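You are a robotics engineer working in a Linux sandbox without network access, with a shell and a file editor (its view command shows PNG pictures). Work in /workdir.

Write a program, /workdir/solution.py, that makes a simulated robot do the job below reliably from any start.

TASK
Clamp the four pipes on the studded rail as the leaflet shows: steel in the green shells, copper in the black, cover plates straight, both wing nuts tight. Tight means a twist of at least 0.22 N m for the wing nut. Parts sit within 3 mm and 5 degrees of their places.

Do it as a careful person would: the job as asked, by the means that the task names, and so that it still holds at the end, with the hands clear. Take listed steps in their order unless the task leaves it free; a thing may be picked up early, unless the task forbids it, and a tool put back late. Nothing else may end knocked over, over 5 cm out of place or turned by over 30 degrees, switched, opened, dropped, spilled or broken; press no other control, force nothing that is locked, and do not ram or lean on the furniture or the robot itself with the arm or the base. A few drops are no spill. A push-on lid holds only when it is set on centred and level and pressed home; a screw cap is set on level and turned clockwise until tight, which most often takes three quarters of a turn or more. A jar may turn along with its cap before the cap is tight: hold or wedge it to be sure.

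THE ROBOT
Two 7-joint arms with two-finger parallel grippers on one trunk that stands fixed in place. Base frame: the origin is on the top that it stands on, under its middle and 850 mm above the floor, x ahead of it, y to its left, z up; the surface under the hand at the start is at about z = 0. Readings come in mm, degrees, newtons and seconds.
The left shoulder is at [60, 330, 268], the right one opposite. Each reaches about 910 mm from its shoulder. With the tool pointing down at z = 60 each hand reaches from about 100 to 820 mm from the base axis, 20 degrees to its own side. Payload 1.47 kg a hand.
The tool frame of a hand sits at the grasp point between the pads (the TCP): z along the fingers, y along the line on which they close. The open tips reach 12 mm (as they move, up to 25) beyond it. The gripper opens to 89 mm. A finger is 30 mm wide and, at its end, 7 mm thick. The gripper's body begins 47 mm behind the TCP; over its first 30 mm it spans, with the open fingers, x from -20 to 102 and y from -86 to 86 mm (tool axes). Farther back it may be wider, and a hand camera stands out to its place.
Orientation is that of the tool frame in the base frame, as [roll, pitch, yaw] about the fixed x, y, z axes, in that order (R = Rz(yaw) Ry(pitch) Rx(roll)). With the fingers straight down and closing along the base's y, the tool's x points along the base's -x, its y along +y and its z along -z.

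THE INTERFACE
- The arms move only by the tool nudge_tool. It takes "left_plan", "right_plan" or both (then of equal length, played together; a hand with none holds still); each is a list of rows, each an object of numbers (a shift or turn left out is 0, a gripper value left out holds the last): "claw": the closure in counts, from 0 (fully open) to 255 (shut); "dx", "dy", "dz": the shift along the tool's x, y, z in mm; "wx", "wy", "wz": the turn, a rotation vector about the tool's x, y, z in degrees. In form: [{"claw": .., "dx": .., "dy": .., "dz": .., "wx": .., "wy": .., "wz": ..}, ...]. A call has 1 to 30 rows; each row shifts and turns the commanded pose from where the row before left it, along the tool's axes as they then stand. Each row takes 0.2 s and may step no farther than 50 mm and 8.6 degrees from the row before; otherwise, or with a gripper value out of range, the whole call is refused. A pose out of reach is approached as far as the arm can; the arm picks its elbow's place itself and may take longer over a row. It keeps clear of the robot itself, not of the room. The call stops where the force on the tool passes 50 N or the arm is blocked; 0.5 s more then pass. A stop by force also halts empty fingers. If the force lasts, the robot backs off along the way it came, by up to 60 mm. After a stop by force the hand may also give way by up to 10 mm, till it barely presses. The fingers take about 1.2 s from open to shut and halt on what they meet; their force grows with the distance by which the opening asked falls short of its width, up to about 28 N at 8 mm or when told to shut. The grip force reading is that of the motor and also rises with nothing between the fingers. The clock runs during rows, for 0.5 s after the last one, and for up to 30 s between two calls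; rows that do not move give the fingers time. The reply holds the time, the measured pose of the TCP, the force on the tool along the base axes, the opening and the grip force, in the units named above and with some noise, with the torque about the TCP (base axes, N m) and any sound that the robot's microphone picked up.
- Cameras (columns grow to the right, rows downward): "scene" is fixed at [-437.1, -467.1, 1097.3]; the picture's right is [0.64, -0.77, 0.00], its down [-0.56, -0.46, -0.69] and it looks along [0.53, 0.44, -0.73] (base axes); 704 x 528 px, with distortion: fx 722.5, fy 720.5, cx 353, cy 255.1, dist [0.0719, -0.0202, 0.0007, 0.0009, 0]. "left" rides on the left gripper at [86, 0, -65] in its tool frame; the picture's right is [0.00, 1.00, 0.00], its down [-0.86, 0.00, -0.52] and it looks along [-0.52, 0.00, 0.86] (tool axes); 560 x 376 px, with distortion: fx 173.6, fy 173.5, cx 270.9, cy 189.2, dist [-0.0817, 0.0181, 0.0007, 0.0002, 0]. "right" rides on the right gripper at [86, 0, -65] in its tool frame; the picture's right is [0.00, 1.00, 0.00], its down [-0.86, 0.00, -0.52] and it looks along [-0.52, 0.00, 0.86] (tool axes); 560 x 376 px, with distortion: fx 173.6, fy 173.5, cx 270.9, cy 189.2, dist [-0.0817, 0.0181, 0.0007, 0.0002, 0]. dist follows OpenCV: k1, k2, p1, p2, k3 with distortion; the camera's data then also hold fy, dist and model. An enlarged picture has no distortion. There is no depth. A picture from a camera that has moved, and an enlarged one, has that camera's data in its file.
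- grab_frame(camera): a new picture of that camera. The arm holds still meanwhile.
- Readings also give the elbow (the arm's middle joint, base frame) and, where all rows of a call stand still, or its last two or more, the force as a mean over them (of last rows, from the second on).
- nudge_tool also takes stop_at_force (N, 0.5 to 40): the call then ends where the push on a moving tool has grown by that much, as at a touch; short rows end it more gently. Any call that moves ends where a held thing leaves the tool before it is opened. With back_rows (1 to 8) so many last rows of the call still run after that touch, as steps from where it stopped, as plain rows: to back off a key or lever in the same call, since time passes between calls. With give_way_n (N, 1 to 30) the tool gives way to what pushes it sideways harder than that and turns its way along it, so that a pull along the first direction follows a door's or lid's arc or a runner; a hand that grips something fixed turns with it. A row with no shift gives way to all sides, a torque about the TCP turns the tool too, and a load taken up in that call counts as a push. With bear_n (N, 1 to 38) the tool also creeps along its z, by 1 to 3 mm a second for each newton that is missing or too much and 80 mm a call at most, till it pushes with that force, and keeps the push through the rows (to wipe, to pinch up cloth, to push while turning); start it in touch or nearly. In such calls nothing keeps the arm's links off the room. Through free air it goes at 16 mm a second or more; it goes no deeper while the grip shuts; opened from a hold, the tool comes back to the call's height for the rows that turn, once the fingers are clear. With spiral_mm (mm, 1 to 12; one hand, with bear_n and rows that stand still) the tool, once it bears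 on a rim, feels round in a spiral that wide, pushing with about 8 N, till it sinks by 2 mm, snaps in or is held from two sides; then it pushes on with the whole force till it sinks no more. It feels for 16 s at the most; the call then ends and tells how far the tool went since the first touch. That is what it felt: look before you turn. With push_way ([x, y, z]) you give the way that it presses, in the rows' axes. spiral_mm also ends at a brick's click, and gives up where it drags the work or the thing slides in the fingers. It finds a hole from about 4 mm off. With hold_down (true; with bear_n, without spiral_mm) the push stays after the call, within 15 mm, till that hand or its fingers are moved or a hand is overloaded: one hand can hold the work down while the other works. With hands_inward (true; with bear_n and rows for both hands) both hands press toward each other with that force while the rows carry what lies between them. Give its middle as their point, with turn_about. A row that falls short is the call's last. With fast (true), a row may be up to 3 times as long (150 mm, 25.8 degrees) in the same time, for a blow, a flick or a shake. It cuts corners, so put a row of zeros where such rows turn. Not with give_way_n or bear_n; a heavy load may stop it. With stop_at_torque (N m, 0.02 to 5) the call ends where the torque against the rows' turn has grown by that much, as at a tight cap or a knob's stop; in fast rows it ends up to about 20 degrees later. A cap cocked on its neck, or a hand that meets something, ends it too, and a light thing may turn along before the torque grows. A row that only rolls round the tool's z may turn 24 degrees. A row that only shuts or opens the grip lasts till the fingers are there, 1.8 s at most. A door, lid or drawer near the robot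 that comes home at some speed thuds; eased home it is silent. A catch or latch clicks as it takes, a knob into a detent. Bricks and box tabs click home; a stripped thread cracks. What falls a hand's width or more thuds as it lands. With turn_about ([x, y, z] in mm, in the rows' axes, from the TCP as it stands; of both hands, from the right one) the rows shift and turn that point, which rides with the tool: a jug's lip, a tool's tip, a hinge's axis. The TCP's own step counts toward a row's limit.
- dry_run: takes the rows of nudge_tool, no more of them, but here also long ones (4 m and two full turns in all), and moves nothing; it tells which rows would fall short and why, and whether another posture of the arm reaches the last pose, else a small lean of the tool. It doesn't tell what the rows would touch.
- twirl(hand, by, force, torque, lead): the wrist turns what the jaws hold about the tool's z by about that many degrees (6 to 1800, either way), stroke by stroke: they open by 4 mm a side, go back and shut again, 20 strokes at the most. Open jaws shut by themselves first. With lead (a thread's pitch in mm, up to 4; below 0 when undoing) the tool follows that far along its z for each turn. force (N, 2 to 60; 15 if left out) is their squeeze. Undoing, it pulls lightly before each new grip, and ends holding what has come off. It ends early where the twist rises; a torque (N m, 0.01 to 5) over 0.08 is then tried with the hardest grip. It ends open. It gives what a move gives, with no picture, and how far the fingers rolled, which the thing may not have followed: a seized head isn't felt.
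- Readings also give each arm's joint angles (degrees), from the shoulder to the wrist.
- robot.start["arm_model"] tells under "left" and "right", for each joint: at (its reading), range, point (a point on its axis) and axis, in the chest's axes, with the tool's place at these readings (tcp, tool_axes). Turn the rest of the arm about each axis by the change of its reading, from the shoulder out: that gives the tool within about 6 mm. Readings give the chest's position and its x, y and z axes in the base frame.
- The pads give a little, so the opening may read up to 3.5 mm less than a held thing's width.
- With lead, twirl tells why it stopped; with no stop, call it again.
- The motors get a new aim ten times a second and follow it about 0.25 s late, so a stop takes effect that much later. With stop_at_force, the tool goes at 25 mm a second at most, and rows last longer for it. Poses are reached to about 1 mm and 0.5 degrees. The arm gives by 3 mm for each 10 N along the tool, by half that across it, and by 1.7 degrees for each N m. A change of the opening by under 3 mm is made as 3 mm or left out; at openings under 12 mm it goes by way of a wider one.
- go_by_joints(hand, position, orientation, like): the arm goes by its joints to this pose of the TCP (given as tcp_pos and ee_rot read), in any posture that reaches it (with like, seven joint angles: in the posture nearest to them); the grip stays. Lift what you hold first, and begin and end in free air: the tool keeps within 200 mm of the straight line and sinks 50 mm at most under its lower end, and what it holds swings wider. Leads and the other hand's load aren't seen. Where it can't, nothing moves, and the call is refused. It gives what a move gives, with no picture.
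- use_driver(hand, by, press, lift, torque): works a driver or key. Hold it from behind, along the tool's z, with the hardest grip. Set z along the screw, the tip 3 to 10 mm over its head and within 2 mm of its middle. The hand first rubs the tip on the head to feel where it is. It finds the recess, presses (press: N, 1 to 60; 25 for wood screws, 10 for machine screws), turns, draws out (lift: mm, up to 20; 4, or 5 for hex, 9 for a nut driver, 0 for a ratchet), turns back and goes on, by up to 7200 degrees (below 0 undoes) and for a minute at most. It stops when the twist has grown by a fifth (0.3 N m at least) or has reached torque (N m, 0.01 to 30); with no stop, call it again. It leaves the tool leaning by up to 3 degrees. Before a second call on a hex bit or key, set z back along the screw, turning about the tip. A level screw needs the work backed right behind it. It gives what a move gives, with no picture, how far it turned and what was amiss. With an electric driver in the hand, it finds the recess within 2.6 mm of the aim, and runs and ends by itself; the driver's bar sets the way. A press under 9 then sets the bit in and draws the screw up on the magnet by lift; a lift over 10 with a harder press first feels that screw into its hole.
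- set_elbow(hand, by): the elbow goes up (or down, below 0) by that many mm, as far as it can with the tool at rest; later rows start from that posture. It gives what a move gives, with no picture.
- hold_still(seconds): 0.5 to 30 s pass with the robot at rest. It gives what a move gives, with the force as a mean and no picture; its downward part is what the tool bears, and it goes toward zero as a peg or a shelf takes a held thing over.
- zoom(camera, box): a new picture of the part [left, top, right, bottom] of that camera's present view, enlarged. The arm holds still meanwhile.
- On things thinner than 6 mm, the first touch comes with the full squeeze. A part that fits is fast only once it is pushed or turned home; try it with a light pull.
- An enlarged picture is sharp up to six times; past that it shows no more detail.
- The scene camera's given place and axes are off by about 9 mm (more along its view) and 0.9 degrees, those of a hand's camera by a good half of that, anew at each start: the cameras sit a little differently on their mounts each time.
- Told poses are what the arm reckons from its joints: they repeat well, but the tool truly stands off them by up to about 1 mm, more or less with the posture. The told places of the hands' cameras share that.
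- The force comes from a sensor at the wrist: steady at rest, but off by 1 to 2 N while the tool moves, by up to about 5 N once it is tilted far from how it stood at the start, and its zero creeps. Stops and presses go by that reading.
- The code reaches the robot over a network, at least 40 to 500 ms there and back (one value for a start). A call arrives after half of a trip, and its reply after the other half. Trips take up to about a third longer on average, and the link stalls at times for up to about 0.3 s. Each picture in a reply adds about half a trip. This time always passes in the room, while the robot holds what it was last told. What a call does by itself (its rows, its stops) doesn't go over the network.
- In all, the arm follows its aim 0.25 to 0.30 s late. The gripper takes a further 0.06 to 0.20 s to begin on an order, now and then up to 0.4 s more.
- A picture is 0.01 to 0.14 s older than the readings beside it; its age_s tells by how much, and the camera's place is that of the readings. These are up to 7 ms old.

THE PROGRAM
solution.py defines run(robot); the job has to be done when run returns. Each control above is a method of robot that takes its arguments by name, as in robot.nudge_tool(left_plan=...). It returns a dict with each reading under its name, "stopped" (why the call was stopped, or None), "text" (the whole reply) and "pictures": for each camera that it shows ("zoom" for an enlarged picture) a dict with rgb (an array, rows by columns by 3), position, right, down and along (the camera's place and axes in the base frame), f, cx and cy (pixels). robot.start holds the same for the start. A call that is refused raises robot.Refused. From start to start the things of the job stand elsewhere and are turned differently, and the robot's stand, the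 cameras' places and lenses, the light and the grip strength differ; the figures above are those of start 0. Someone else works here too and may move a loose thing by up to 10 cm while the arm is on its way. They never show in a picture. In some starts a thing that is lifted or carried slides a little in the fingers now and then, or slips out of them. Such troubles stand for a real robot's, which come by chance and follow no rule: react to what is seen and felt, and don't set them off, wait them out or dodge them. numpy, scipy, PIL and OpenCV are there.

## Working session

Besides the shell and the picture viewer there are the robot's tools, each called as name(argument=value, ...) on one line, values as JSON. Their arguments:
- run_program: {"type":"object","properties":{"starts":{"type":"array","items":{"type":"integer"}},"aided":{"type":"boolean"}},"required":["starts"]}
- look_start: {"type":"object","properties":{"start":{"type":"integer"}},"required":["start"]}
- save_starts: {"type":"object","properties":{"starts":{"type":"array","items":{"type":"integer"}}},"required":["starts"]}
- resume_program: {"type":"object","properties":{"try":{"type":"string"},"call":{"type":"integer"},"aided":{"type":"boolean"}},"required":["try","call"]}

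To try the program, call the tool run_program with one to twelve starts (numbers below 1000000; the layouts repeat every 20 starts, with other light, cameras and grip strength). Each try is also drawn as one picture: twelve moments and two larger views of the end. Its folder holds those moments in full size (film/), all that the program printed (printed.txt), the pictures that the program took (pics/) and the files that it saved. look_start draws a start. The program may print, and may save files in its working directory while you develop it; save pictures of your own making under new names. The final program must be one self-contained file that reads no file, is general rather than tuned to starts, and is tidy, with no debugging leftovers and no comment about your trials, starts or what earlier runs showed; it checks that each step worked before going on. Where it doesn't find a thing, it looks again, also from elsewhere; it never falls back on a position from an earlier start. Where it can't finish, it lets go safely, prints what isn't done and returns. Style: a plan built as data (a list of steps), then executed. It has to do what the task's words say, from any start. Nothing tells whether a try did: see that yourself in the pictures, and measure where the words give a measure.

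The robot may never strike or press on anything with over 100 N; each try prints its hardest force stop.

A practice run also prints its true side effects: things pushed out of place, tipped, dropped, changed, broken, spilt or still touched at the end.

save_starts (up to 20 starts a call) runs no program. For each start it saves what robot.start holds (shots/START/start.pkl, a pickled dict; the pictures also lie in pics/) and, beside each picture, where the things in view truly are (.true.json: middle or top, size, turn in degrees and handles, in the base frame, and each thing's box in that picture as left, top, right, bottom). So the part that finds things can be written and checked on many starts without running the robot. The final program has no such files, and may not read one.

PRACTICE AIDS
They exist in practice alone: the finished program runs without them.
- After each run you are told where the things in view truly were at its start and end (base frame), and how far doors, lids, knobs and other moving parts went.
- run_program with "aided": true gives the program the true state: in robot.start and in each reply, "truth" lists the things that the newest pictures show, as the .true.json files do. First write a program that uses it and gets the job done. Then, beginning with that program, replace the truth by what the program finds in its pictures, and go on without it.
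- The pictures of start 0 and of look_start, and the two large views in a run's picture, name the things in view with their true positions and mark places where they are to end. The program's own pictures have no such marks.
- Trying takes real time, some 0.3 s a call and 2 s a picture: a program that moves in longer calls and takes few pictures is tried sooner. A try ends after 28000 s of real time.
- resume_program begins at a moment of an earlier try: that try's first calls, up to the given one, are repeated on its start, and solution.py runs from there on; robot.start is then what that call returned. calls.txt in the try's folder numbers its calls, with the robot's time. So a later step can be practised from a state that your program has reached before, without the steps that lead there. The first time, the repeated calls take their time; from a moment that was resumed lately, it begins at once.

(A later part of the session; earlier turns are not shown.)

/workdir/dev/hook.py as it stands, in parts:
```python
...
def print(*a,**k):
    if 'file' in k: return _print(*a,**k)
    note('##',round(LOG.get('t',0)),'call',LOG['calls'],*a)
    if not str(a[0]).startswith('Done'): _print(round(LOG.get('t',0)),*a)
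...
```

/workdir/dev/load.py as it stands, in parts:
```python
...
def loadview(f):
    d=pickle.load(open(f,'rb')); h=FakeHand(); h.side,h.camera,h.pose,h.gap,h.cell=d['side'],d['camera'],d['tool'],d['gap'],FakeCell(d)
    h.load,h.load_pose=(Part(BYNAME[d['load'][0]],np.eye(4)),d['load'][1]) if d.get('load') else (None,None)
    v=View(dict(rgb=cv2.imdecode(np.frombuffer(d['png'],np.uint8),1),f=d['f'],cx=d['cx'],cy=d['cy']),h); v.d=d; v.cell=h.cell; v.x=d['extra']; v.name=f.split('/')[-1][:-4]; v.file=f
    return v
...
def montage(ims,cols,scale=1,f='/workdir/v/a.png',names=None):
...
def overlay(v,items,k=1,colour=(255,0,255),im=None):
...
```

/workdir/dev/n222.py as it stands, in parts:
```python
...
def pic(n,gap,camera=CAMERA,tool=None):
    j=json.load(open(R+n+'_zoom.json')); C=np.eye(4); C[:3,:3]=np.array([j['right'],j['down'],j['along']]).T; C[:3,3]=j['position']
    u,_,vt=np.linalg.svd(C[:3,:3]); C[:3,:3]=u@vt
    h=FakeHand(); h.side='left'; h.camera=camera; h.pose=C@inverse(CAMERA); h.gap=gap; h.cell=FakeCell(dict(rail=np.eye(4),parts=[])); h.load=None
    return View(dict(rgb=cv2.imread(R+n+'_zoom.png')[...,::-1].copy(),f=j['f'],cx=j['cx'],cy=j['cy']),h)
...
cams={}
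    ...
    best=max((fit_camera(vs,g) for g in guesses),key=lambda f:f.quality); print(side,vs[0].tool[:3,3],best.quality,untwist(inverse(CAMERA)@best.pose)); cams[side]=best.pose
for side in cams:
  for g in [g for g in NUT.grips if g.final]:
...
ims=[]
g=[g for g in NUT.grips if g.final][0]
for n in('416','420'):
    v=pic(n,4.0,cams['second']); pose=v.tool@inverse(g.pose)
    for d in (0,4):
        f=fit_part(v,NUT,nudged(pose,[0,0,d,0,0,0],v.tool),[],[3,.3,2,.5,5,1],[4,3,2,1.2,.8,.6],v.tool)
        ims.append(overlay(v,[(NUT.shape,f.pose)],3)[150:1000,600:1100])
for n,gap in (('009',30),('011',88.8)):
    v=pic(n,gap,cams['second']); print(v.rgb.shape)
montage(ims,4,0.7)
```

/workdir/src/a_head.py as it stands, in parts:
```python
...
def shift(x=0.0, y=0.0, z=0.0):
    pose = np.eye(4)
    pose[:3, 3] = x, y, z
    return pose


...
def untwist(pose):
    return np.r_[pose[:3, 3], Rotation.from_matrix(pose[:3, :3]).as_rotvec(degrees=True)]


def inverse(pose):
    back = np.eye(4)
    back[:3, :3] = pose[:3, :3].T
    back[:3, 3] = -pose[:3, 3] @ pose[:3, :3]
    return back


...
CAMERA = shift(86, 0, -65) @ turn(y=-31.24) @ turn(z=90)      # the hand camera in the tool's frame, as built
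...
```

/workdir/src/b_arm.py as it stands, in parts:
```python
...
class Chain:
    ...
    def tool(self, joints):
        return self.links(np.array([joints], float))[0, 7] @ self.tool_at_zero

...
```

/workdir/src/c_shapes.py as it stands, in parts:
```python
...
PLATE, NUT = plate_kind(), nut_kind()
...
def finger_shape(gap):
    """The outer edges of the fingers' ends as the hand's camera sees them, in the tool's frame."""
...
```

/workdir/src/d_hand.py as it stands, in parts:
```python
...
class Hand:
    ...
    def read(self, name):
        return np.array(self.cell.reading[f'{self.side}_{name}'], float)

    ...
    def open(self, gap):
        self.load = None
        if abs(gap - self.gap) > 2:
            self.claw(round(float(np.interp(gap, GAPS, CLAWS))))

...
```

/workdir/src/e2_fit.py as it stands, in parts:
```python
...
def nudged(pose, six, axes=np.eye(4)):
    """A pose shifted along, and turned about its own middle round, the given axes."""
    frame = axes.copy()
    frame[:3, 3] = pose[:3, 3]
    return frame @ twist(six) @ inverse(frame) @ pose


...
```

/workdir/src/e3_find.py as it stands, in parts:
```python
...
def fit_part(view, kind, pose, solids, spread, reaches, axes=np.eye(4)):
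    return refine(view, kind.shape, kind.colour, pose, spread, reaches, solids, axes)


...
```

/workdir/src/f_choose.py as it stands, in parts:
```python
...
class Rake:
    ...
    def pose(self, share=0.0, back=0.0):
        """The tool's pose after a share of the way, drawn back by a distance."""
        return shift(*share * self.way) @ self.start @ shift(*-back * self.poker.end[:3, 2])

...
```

View /workdir/v/a.png

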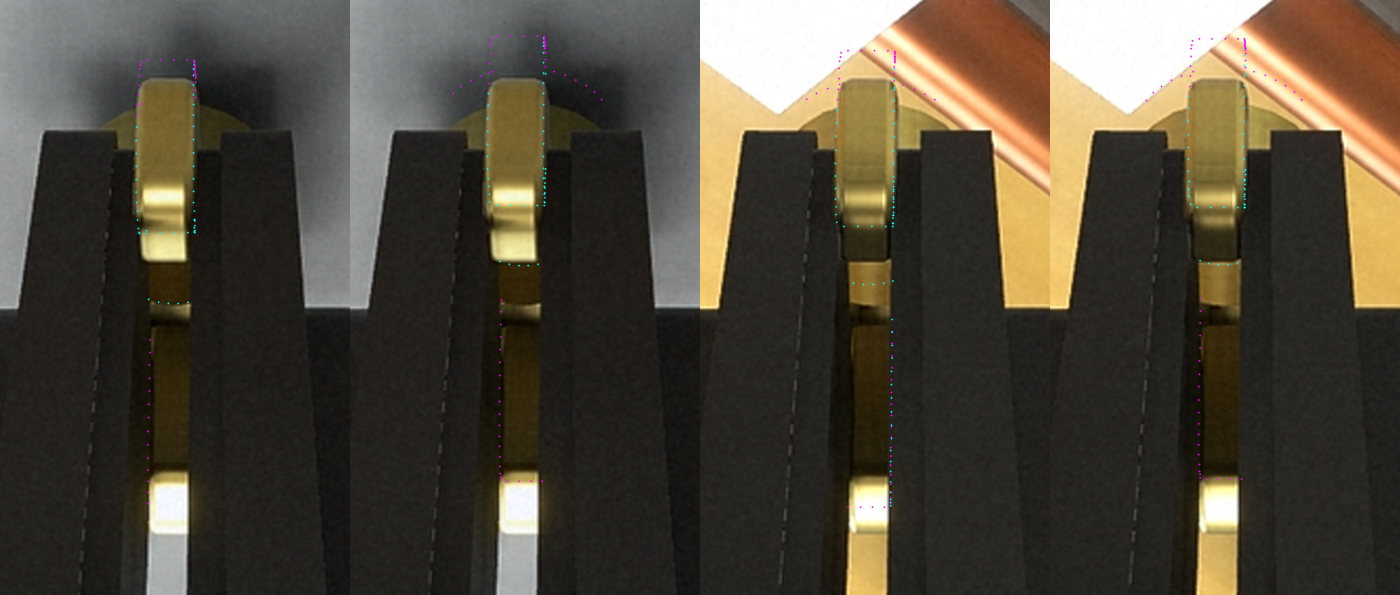

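```bash
cd /workdir; python3 - <<'E'
s=open('dev/n222.py').read()
s=s[:s.index('for side in cams:')]
s+='''
g=[g for g in NUT.grips if g.final][0]
ims=[]
for n in('416','420'):
    v=pic(n,4.0,cams['second']); pose=v.tool@inverse(g.pose); res=[]
    for x in range(-4,5,2):
      for z in range(-6,5,2):
        f=fit_part(v,NUT,nudged(pose,[x,0,z,0,0,0],v.tool),[],[1.5,.3,1.5,.5,3,1],[2,1.2,.8,.6],v.tool)
        res.append((f.quality,(inverse(v.tool)@f.pose)[:3,3]-inverse(g.pose)[:3,3],untwist(inverse(v.tool)@f.pose@g.pose)[3:],f.pose))
    res.sort(key=lambda r:-r[0])
    for r in res[:5]: print(n,'q %.2f'%r[0],r[1],r[2])
    print('tool',v.tool[:3,3],'nut',res[0][3][:3,3])
    ims.append(overlay(v,[(NUT.shape,res[0][3])],3)[150:1000,600:1100])
v=pic('412',20,cams['second']); print(v.tool[:3,3])
montage(ims,4,0.7)
'''
open('dev/n222.py','w').write(s)
E
python3 dev/n222.py; grep -n "BOARD_TOP *=\|BOARD_TOP,.*=" src/*.py; grep -h "take.*wing nut.*FINAL" -A6 runs/053*/log.txt | head -40
```

```text
first [380.94 -89.15 399.12] 0.7096421934082887 [-0.78 -3.33 -5.11  0.3   0.02 -0.32]
second [356.1  158.23 399.27] 0.7099196388333342 [ 2.68 -4.57  9.25  0.29  0.13  0.12]
416 q 0.38 [ 3.84 -0.12 -5.81] [-0.04  0.44  0.72]
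416 q 0.36 [-3.32  0.05  0.49] [-0.01 -0.76 -0.4 ]
416 q 0.35 [-3.73  0.03  2.19] [-0.03 -0.39 -0.38]
416 q 0.35 [-2.71  0.06  1.3 ] [-0.02  0.24 -0.35]
416 q 0.35 [-1.73  0.08  0.22] [-0.02  1.19 -0.35]
tool [268.8  -61.74  47.33] nut [272.23 -59.88  27.82]
420 q 0.36 [ 1.78 -0.24 -3.96] [-0.01  0.15  1.01]
420 q 0.35 [-1.53  0.01  4.36] [ 0.    0.61 -0.08]
420 q 0.35 [ 2.4  -0.22 -5.31] [ 0.   -1.01  1.  ]
420 q 0.35 [0.15 0.05 2.54] [ 0.01  0.39 -0.12]
420 q 0.34 [ 4.09 -0.1  -5.9 ] [-0.02 -0.04  0.78]
tool [236.05 313.06 266.66] nut [237.15 314.46 245.28]
[268.74 -62.18 113.11]
src/c_shapes.py:238:STUD_Y, STUD_TIP, BOARD_TOP, SEAT = 62.5, 196.0, 12.0, 116.0
 take 377 wing nut [  61.9 -298.2   22.5] left FINAL w 3.8 o 20 at [0.  0.  0.8] lean 0 -> 0 goal [  0.2  62.5 196.3] tip 0
  identify v102_remeasure-l-wing [  62. -298.   22.] -> [  61.9 -297.7   22.5] yaw 27.7 up [-0. -0.  1.] q 0.55 err [-0.   0.1 -0.5] (yaw -152.0 tilt 0)
  gap 4.0 force [-0.1 -0.4  0.1] [ 0.2  0.  -0.6  0.   0.1  0. ]
  in hand 103 [ 0.   2.3 -0. ] [-0.   0.1 -0.1] gap 4.0 err [-0.1  0.2 -0.5] (yaw -152.0 tilt 0)
  in hand 104 [0.  1.5 0. ] [-0.1  0.  -0.2] gap 4.0 err [ 0.1 -0.3 -0.9] (yaw -180.0 tilt 0)
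    move 394 {'bear_n': 4} [ 0.2 -0.6 -6.5] turn 0 gap 4 F [-1.6  0.2  4.9] T [ 0.04  0.06 -0.02] 3.3s 
    move 395 {'bear_n': 5} [ 0.   0.  -0.6] turn 180 gap 4 F [-0.5  0.3  2.9] T [0.04 0.01 0.02] 5.4s 
--
 take 484 wing nut [  -3.  -263.1   22.5] left FINAL w 3.8 o 20 at [0.  0.  0.8] lean 0 -> 0 goal [ -0.2 -62.5 196.3] tip 0
  identify v109_remeasure-l-wing [  -3. -263.   22.] -> [  -2.9 -261.8   22.5] yaw 150.1 up [-0.  0.  1.] q 0.57 err [ 0.2  0.  -0.5] (yaw 150.0 tilt 0)
  gap 4.0 force [ 0.3 -0.1  0.1] [ 0.3  0.  -0.4  0.  -0.2  0. ]
  in hand 110 [ 0.   1.6 -0.2] [-0.   0.2 -0.2] gap 4.0 err [-0.  -0.4 -0.5] (yaw 150.0 tilt 0)
  in hand 111 [-0.   1.6 -0.1] [-0.3  0.1 -0.2] gap 4.0 err [-0.2  0.1  0.1] (yaw -180.0 tilt 1)
    move 498 {'bear_n': 4} [ 0.4  0.4 -6.3] turn 0 gap 4 F [-0.2  1.6  4.8] T [ 0.04  0.04 -0.03] 3.2s 
    move 499 {'bear_n': 5} [ 0.3 -0.4 -0.6] turn -180 gap 4 F [0.3 0.5 3.2] T [0.02 0.07 0.02] 5.5s 
--
 take 344 wing nut [  34.  -385.8   22.5] left FINAL w 3.8 o 20 at [0.  0.  0.8] lean 0 -> 0 goal [ -0.2  62.5 196.3] tip 0
  identify v091_remeasure-l-wing [  34. -386.   22.] -> [  33.1 -385.2   22.5] yaw 105.1 up [-0. -0.  1.] q 0.79 err [ 0.4  0.9 -0.5] (yaw -75.0 tilt 0)
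  gap 4.0 force [ 0.5 -0.2 -0.3] [ 0.1  0.  -0.2  0.  -0.1  0. ]
  in hand 92 [ 0.   1.9 -0.1] [ 0.3  0.1 -0.2] gap 4.0 err [-0.7  0.9 -0.5] (yaw -75.0 tilt 0)
  in hand 93 [-0.   1.8 -0. ] [ 0.  0. -0.] gap 4.0 err [-0.7  0.4 -0.3] (yaw 0.0 tilt 0)
    move 358 {'bear_n': 4} [-0.4 -0.5 -6.7] turn -0 gap 4 F [0.5 0.1 5.2] T [ 0.02  0.16 -0.02] 3.3s 
    move 359 {'bear_n': 5} [-0.2  0.1 -0.9] turn 180 gap 4 F [-0.8  1.   4.8] T [0.1  0.17 0.02] 5.4s 
--
 take 447 wing nut [  29.2 -383.2   22.5] left FINAL w 3.8 o 20 at [0.  0.  0.8] lean 0 -> 0 goal [  0.2 -62.5 196.3] tip 0
  identify v098_remeasure-l-wing [  29. -383.   22.] -> [  29.2 -383.2   22.5] yaw 28.8 up [-0. -0.  1.] q 0.54 err [-0.6  1.  -0.5] (yaw 29.0 tilt 0)
  gap 4.0 force [ 0.5 -0.7 -0.1] [-0.1  0.  -0.3  0.   0.1  0. ]
  in hand 99 [0. 2. 0.] [ 0.4  0.  -0. ] gap 4.0 err [-0.5  0.9 -0.5] (yaw 29.0 tilt 1)
  in hand 100 [ 0.   1.9 -0. ] [0.3 0.1 0. ] gap 4.0 err [0.  0.4 0.5] (yaw 0.0 tilt 1)
    move 459 {'bear_n': 4} [ 0.3  1.2 -7.1] turn 0 gap 4 F [ 3.1 -1.5  1.9] T [ 0.05  0.13 -0.01] 3.3s 
    move 460 {'bear_n': 5} [-0.5  0.1 -0.6] turn -180 gap 4 F [-2.6 -0.3  6. ] T [ 0.04 -0.04  0.01] 5.4s 
```

View /workdir/v/a.png

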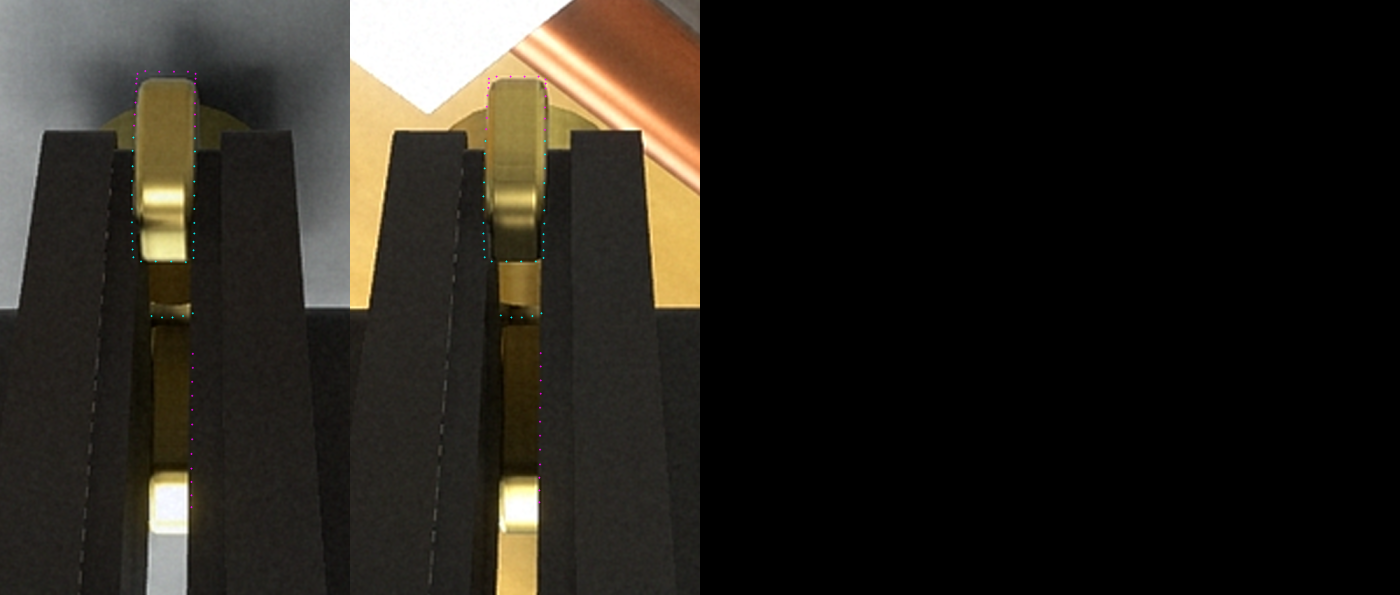

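```bash
cd /workdir; python3 - <<'E'
s=open('dev/n222.py').read()
s=s[:s.index('g=[g for g in NUT')]
s+='''
g=[g for g in NUT.grips if g.final][0]
ims=[]
v=pic('412',20,cams['second']); v2=pic('416',4,cams['second'])
pose=v2.tool@inverse(g.pose); pose=shift(z=22.5-pose[2,3])@pose
for dz in (0,):
    f=fit_part(v,NUT,pose,[],[3,3,0.01,.01,.01,5],[4,3,2,1.2,.8,.6]); print(f.quality,f.pose[:3,3],pose[:3,3],untwist(inverse(pose)@f.pose))
    f=fit_part(v,NUT,f.pose,[],[3,3,3,5,5,5],[2,1.2,.8,.6]); print(f.quality,f.pose[:3,3],pose[:3,3],untwist(inverse(pose)@f.pose))
ims.append(overlay(v,[(NUT.shape,f.pose),(finger_shape(20),v.tool)],3)[150:1128,500:1200])
ims.append(overlay(v2,[(finger_shape(4),v2.tool)],3)[150:1128,500:1200])
fs=glob.glob('runs/053_start203/v104*')[0]; w=loadview(fs); print(fs)
ims.append(overlay(w,[(finger_shape(4),w.tool),(NUT.shape,w.tool@w.hand.load_pose)],3)[150:1128,500:1200])
print(untwist(inverse(CAMERA)@w.hand.camera))
montage(ims,3,0.7)
'''
open('dev/n222b.py','w').write(s)
E
python3 dev/n222b.py
```

```text
first [380.94 -89.15 399.12] 0.7096421934082887 [-0.78 -3.33 -5.11  0.3   0.02 -0.32]
second [356.1  158.23 399.27] 0.7099196388333342 [ 2.68 -4.57  9.25  0.29  0.13  0.12]
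0.5506876080322503 [268.14 -61.85  22.5 ] [268.86 -61.68  22.5 ] [ 0.72 -0.17  0.   -0.   -0.    0.35]
0.5563286274835408 [268.53 -61.66  23.32] [268.86 -61.68  22.5 ] [ 0.29 -0.17  0.82 -0.27  0.64  0.34]
runs/053_start203/v104_seeninhand-l-wing.pkl
[ 3.15  0.84 10.21  0.46  0.3  -0.47]
```

View /workdir/v/a.png

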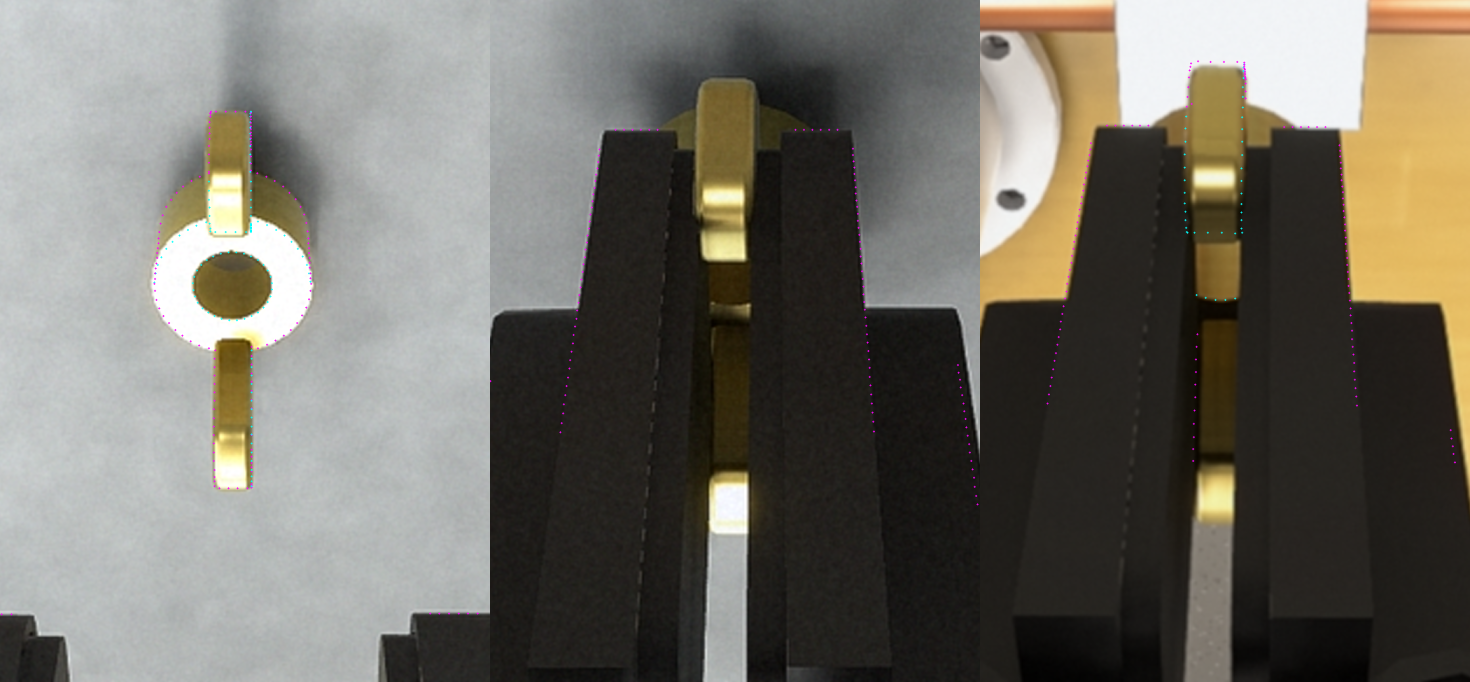

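View /workdir/runs/054_start216/film.png

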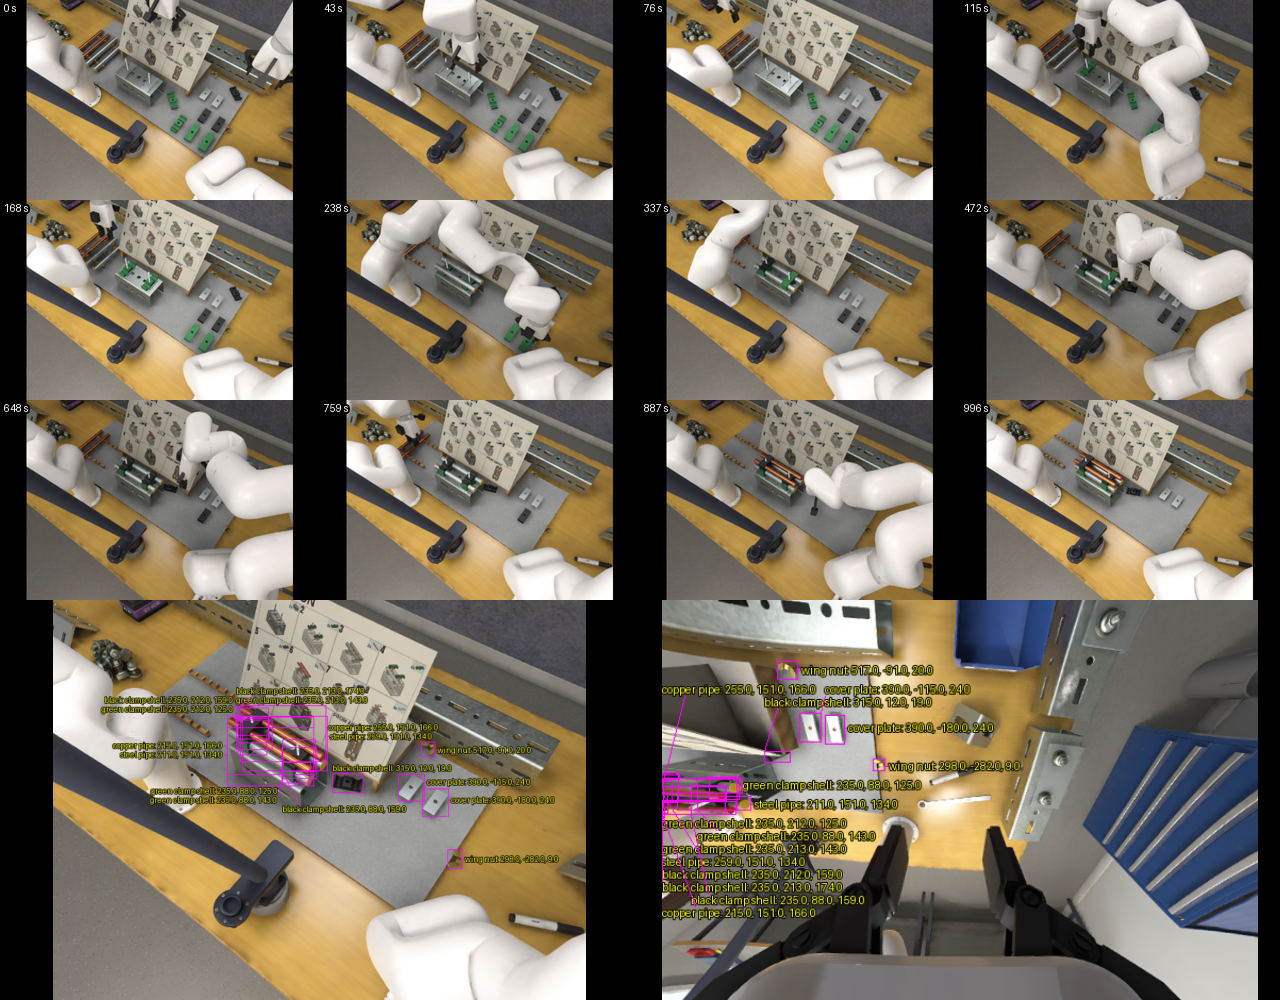

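```bash
cd /workdir; awk '{printf "%s:%.0f%s ", $1, $2, ($4=="nudge_tool"?"":substr($4,1,1))} END{print ""}' runs/054_start216/calls.txt; grep -n "rake\|raked\|##" runs/04[01]_start1{56,76,96}/log.txt | cut -c1-230 | grep -v "Done: [gfnbc]" 
```

```text
1:1 2:3 3:4 4:4z 5:6 6:6z 7:9 8:9z 9:10 10:11z 11:15g 12:20g 13:20z 14:21g 15:21z 16:26g 17:26z 18:27g 19:27z 20:32g 21:32z 22:35g 23:37g 24:39g 25:39z 26:44g 27:44z 28:45g 29:45z 30:49g 31:49z 32:52g 33:54g 34:54z 35:54z 36:55z 37:55z 38:56z 39:56z 40:57z 41:58z 42:58z 43:59z 44:59z 45:60z 46:61z 47:62z 48:63z 49:66g 50:66z 51:66z 52:66z 53:67z 54:68z 55:68z 56:70g 57:70z 58:70z 59:71z 60:74g 61:76g 62:76z 63:76z 64:76z 65:77z 66:77z 67:81 68:83g 69:84g 70:86g 71:86z 72:88 73:91 74:92 75:92z 76:94 77:95g 78:97g 79:97z 80:98 81:101 82:108 83:110 84:111 85:112 86:113 87:114z 88:116 89:117g 90:119g 91:119z 92:122 93:124 94:125 95:125z 96:127 97:128g 98:130g 99:131z 100:132 101:135 102:141 103:144 104:146 105:147 106:149 107:149z 108:151 109:154g 110:156g 111:158g 112:159g 113:159z 114:162 115:164 116:166 117:168g 118:170g 119:171g 120:173g 121:175g 122:176g 123:176z 124:179 125:181 126:182 127:184 128:186g 129:188g 130:190g 131:192g 132:194g 133:197 134:200 135:202 136:204 137:204z 138:205 139:208g 140:209g 141:209z 142:213 143:215 144:216 145:218 146:220g 147:221g 148:225 149:228 150:230 151:231 152:232 153:232z 154:235 155:238g 156:238z 157:240 158:243 159:244 160:244z 161:246 162:247g 163:249g 164:249z 165:250 166:253 167:260 168:261 169:263 170:263z 171:265 172:268g 173:268z 174:270 175:272 176:274 177:274z 178:275 179:277g 180:278g 181:278z 182:279 183:282 184:289 185:291 186:292 187:292z 188:294 189:296g 190:298g 191:298z 192:301 193:303 194:305 195:305z 196:306 197:308g 198:310g 199:311g 200:313g 201:313z 202:314 203:317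 204:322 205:323 206:324 207:324z 208:328 209:331g 210:333g 211:336g 212:338g 213:338z 214:340 215:342 216:344 217:345 218:350g 219:351g 220:352g 221:354g 222:358g 223:360g 224:365 225:367 226:369 227:370 228:372 229:376g 230:379g 231:381g 232:383g 233:384g 234:386 235:389 236:390 237:392 238:392 239:392z 240:394g 241:397g 242:400g 243:400z 244:400z 245:401z 246:405 247:408g 248:412g 249:413g 250:413z 251:415 252:418 253:419 254:420 255:422g 256:426g 257:429g 258:431g 259:436 260:438 261:441 262:442 263:444 264:448g 265:450g 266:451g 267:453g 268:454g 269:456 270:459 271:460 272:461 273:462 274:462z 275:463g 276:467g 277:470g 278:470z 279:470z 280:471z 281:472z 282:472z 283:473z 284:478g 285:478z 286:478z 287:478z 288:483 289:485g 290:485z 291:488 292:490 293:492 294:492z 295:493 296:497g 297:497z 298:499 299:501 300:503 301:504 302:505 303:505z 304:511 305:515g 306:517g 307:519g 308:519z 309:521 310:524 311:526 312:526z 313:527 314:529g 315:530g 316:530z 317:532 318:535 319:536 320:537 321:538 322:538z 323:541 324:544g 325:544z 326:547 327:549 328:551 329:551z 330:552 331:554g 332:556g 333:556z 334:557 335:560 336:565 337:566 338:568 339:568z 340:575 341:578g 342:581g 343:583g 344:585g 345:585z 346:587 347:589 348:591 349:592 350:594g 351:596g 352:598g 353:600g 354:602g 355:607 356:609 357:616 358:616 359:618 360:622g 361:626g 362:628g 363:629g 364:631 365:633 366:635 367:636 368:636 369:636z 370:638g 371:641g 372:643g 373:643z 374:644z 375:644z 376:645z 377:648g 378:648z 379:649z 380:650z 381:677 382:680g 383:684g 384:685g 385:685z 386:687 387:689 388:691 389:692 390:697g 391:700g 392:702g 393:703g 394:705g 395:706g 396:711 397:713 398:715 399:716 400:718 401:721g 402:723g 403:724g 404:726g 405:728g 406:729g 407:732g 408:734 409:736 410:738 411:738 412:739 413:739z 414:741g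 415:744g 416:747g 417:747z 418:747z 419:748z 420:749z 421:753 422:755g 423:757g 424:757z 425:759 426:762 427:763 428:764 429:766g 430:768g 431:770 432:773 433:775 434:776 435:776z 436:778 437:779g 438:781g 439:781z 440:783 441:786 442:787 443:788 444:790g 445:792g 446:794 447:798 448:799 449:800 450:800z 451:803 452:805g 453:807g 454:807z 455:810 456:813 457:815 458:815z 459:816 460:818g 461:820g 462:820z 463:822 464:826 465:829 466:830 467:832 468:832z 469:834 470:837g 471:839g 472:840g 473:840z 474:842 475:845 476:847 477:849 478:850 479:852 480:853 481:853z 482:865g 483:867g 484:869g 485:870g 486:870z 487:871z 488:882 489:884g 490:885g 491:885z 492:887 493:889 494:891 495:894 496:894 497:896 498:898 499:898z 500:902 501:906g 502:910g 503:916g 504:916z 505:918 506:921 507:923 508:927 509:928 510:929 511:931 512:931z 513:934 514:940g 515:940z 516:942 517:944 518:946 519:949 520:949 521:951 522:952 523:952z 524:966g 525:969g 526:972g 527:972g 528:973z 529:973z 530:986g 531:986z 532:986z 533:996g 
runs/040_start156/log.txt:163:## 543 call 301 black shell, grooves down, on the right stud: no black shell can be taken
runs/040_start156/log.txt:165:## 560 call 304 black shell, grooves down, on the right stud: no black shell can be taken
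runs/040_start156/log.txt:167:## 566 call 307 black shell, grooves down, on the right stud: no black shell can be taken
runs/040_start156/log.txt:169:## 570 call 310 black shell, grooves down, on the right stud: no black shell can be taken
runs/040_start156/log.txt:170:## 570 call 310 Stopped: no black shell can be taken. Not done: black shell, grooves down, on the right stud; cover plate on the left stud; cover plate on the right stud; wing nut tight on the left st
runs/041_start176/log.txt:117: rake 206 black shell [ 80.8 -37.4  19.2] left by [ -8. -29.   0.] tool z [-0.01  0.8  -0.6 ] y [ 1.   -0.04 -0.08] end [ 71.7 -62.7  26.3] [-0.09 -0.6  -0.8 ] PIPE
runs/041_start176/log.txt:127:  raked to [ 80.8 -37.4  19.2]
runs/041_start176/log.txt:130: rake 235 black shell [ 81.1 -36.   19.2] left by [ -8. -29.   0.] tool z [-0.12 -0.82 -0.55] y [-0.99  0.13  0.02] end [ 76.1 -50.2  26.3] [ 0.05  0.55 -0.83] PIPE
runs/041_start176/log.txt:140:  raked to [ 81.1 -36.   19.2]
runs/041_start176/log.txt:143: rake 262 black shell [ 79.1 -35.2  19.2] left by [   0. -120.    0.] tool z [-0.21  0.75 -0.63] y [ 0.98  0.2  -0.09] end [ 81.2 -22.4  27.8] [ 0.06 -0.63 -0.77] PIPE
runs/041_start176/log.txt:153:  raked to [  78.7 -107.4   19.4]
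runs/041_start176/log.txt:156: rake 291 black shell [  88.2 -150.7   19.2] right by [-15.  26.  -0.] tool z [ 0.2   0.76 -0.62] y [-0.15  0.65  0.74] end [  66.5 -164.9   23.6] [ 0.2   0.76 -0.62] 
runs/041_start176/log.txt:159:  raked to [  87.4 -140.    19.2]
runs/041_start176/log.txt:160: rake 305 black shell [  87.4 -140.    19.2] right by [ -60. -104.    0.] tool z [ 0.23  0.46 -0.86] y [-0.61 -0.62 -0.5 ] end [  67.4 -148.7   26.9] [ 0.23  0.46 -0.86] 
runs/041_start176/log.txt:163:## 533 call 316 black shell, grooves up, on the right stud: the black shell is not where it was
runs/041_start176/log.txt:169: rake 326 black shell [  85.8 -146.5   19.2] right by [-15.  26.  -0.] tool z [ 0.65  0.39 -0.65] y [-0.67  0.69 -0.25] end [  97.6 -157.3   34.3] [ 0.65  0.39 -0.65] 
runs/041_start176/log.txt:172:  raked to [  76.6 -121.1   19.2]
runs/041_start176/log.txt:173: rake 339 black shell [  76.6 -121.1   19.2] right by [ -60. -104.    0.] tool z [ 0.26  0.53 -0.81] y [-0.18  0.85  0.49] end [  73.1 -137.9   27.7] [ 0.26  0.53 -0.81] 
runs/041_start176/log.txt:176:## 596 call 350 black shell, grooves up, on the right stud: the black shell is not where it was
runs/041_start176/log.txt:179: rake 355 black shell [  72.1 -141.9   19.3] left by [ -31. -116.    0.] tool z [ 0.46  0.44 -0.77] y [0.03 0.86 0.5 ] end [  87.5 -121.8   30.7] [ 0.46  0.44 -0.77] 
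runs/041_start176/log.txt:182:  raked to [  47.7 -254.7   19.2]
runs/041_start176/log.txt:187:## 652 call 379 black shell, grooves up, on the right stud: the black shell slipped out of the fingers
runs/041_start176/log.txt:200:## 682 call 400 Done: parts drawn out of tight places
runs/041_start176/log.txt:205:## 703 call 411 far copper pipe: the copper pipe slipped out of the fingers
runs/041_start176/log.txt:208: rake 415 copper pipe [ 92.5 379.9  29. ] left by [-30. -52.   0.] tool z [-0.74 -0.2  -0.65] y [ 0.39  0.66 -0.64] end [ 84.6 398.4  42.6] [-0.74 -0.2  -0.65] 
runs/041_start176/log.txt:210:## 718 call 418 far copper pipe: the copper pipe is not where it was
runs/041_start176/log.txt:217: rake 428 copper pipe [ 93.  380.2  29. ] left by [-42. -43.   0.] tool z [ 0.5   0.22 -0.84] y [-0.61 -0.59 -0.53] end [204.  404.   28.1] [ 0.5   0.22 -0.84] 
runs/041_start176/log.txt:221:  raked to [ 88.5 375.8  29. ]
runs/041_start176/log.txt:224:## 754 call 442 far copper pipe: the copper pipe needs another grip
runs/041_start176/log.txt:225: rake 442 copper pipe [ 87.9 377.8  29. ] left by [-30. -52.   0.] tool z [ 0.54 -0.51 -0.67] y [-0.03  0.79 -0.61] end [103.  388.7  41.1] [ 0.54 -0.51 -0.67] 
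runs/041_start176/log.txt:230:  raked to [ 88.3 374.6  29.1]
runs/041_start176/log.txt:337:## 1183 call 685 Done: wing nut tight on the left stud
runs/041_start176/log.txt:382:## 1427 call 820 Done: wing nut tight on the right stud
runs/041_start196/log.txt:115: rake 204 black shell [ 79.4 -37.6  19.2] left by [ -8. -29.  -0.] tool z [ 0.17  0.6  -0.78] y [-0.99  0.11 -0.13] end [85.8  5.9 18.6] [ 0.08 -0.39 -0.92] PIPE
runs/041_start196/log.txt:126:  raked to [ 74.8 -54.7  19.3]
runs/041_start196/log.txt:129: rake 243 black shell [ 76.7 -67.   19.2] left by [   0. -120.   -0.] tool z [-0.06  0.83 -0.55] y [-0.99 -0.1  -0.04] end [ 75.3 -22.1  20.3] [ 0.05 -0.05 -1.  ] PIPE
runs/041_start196/log.txt:134:## 542 call 253 black shell, grooves up, on the right stud: the copper pipe slipped out of the fingers
runs/041_start196/log.txt:135: rake 253 black shell [ 76.7 -67.   19.2] left by [   0. -120.   -0.] tool z [ 0.09  0.3  -0.95] y [-0.99  0.14 -0.05] end [ 75.3 -54.1  27.2] [-0.05 -0.67 -0.74] PIPE
runs/041_start196/log.txt:149:  raked to [  77.6 -139.8   19.3]
runs/041_start196/log.txt:162:## 674 call 313 Done: parts drawn out of tight places
runs/041_start196/log.txt:237:## 967 call 451 wing nut tight on the left stud: the wing nut has turned in the fingers
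runs/041_start196/log.txt:267:## 1189 call 544 Done: wing nut tight on the left stud
runs/041_start196/log.txt:281:## 1274 call 578 wing nut tight on the right stud: the wing nut slipped out of the fingers
runs/041_start196/log.txt:301:## 1376 call 626 wing nut tight on the right stud: the wing nut slipped out of the fingers
runs/041_start196/log.txt:334:## 1535 call 701 wing nut tight on the right stud: the wing nut slipped out of the fingers
runs/041_start196/log.txt:378:## 1836 call 829 Done: wing nut tight on the right stud
```

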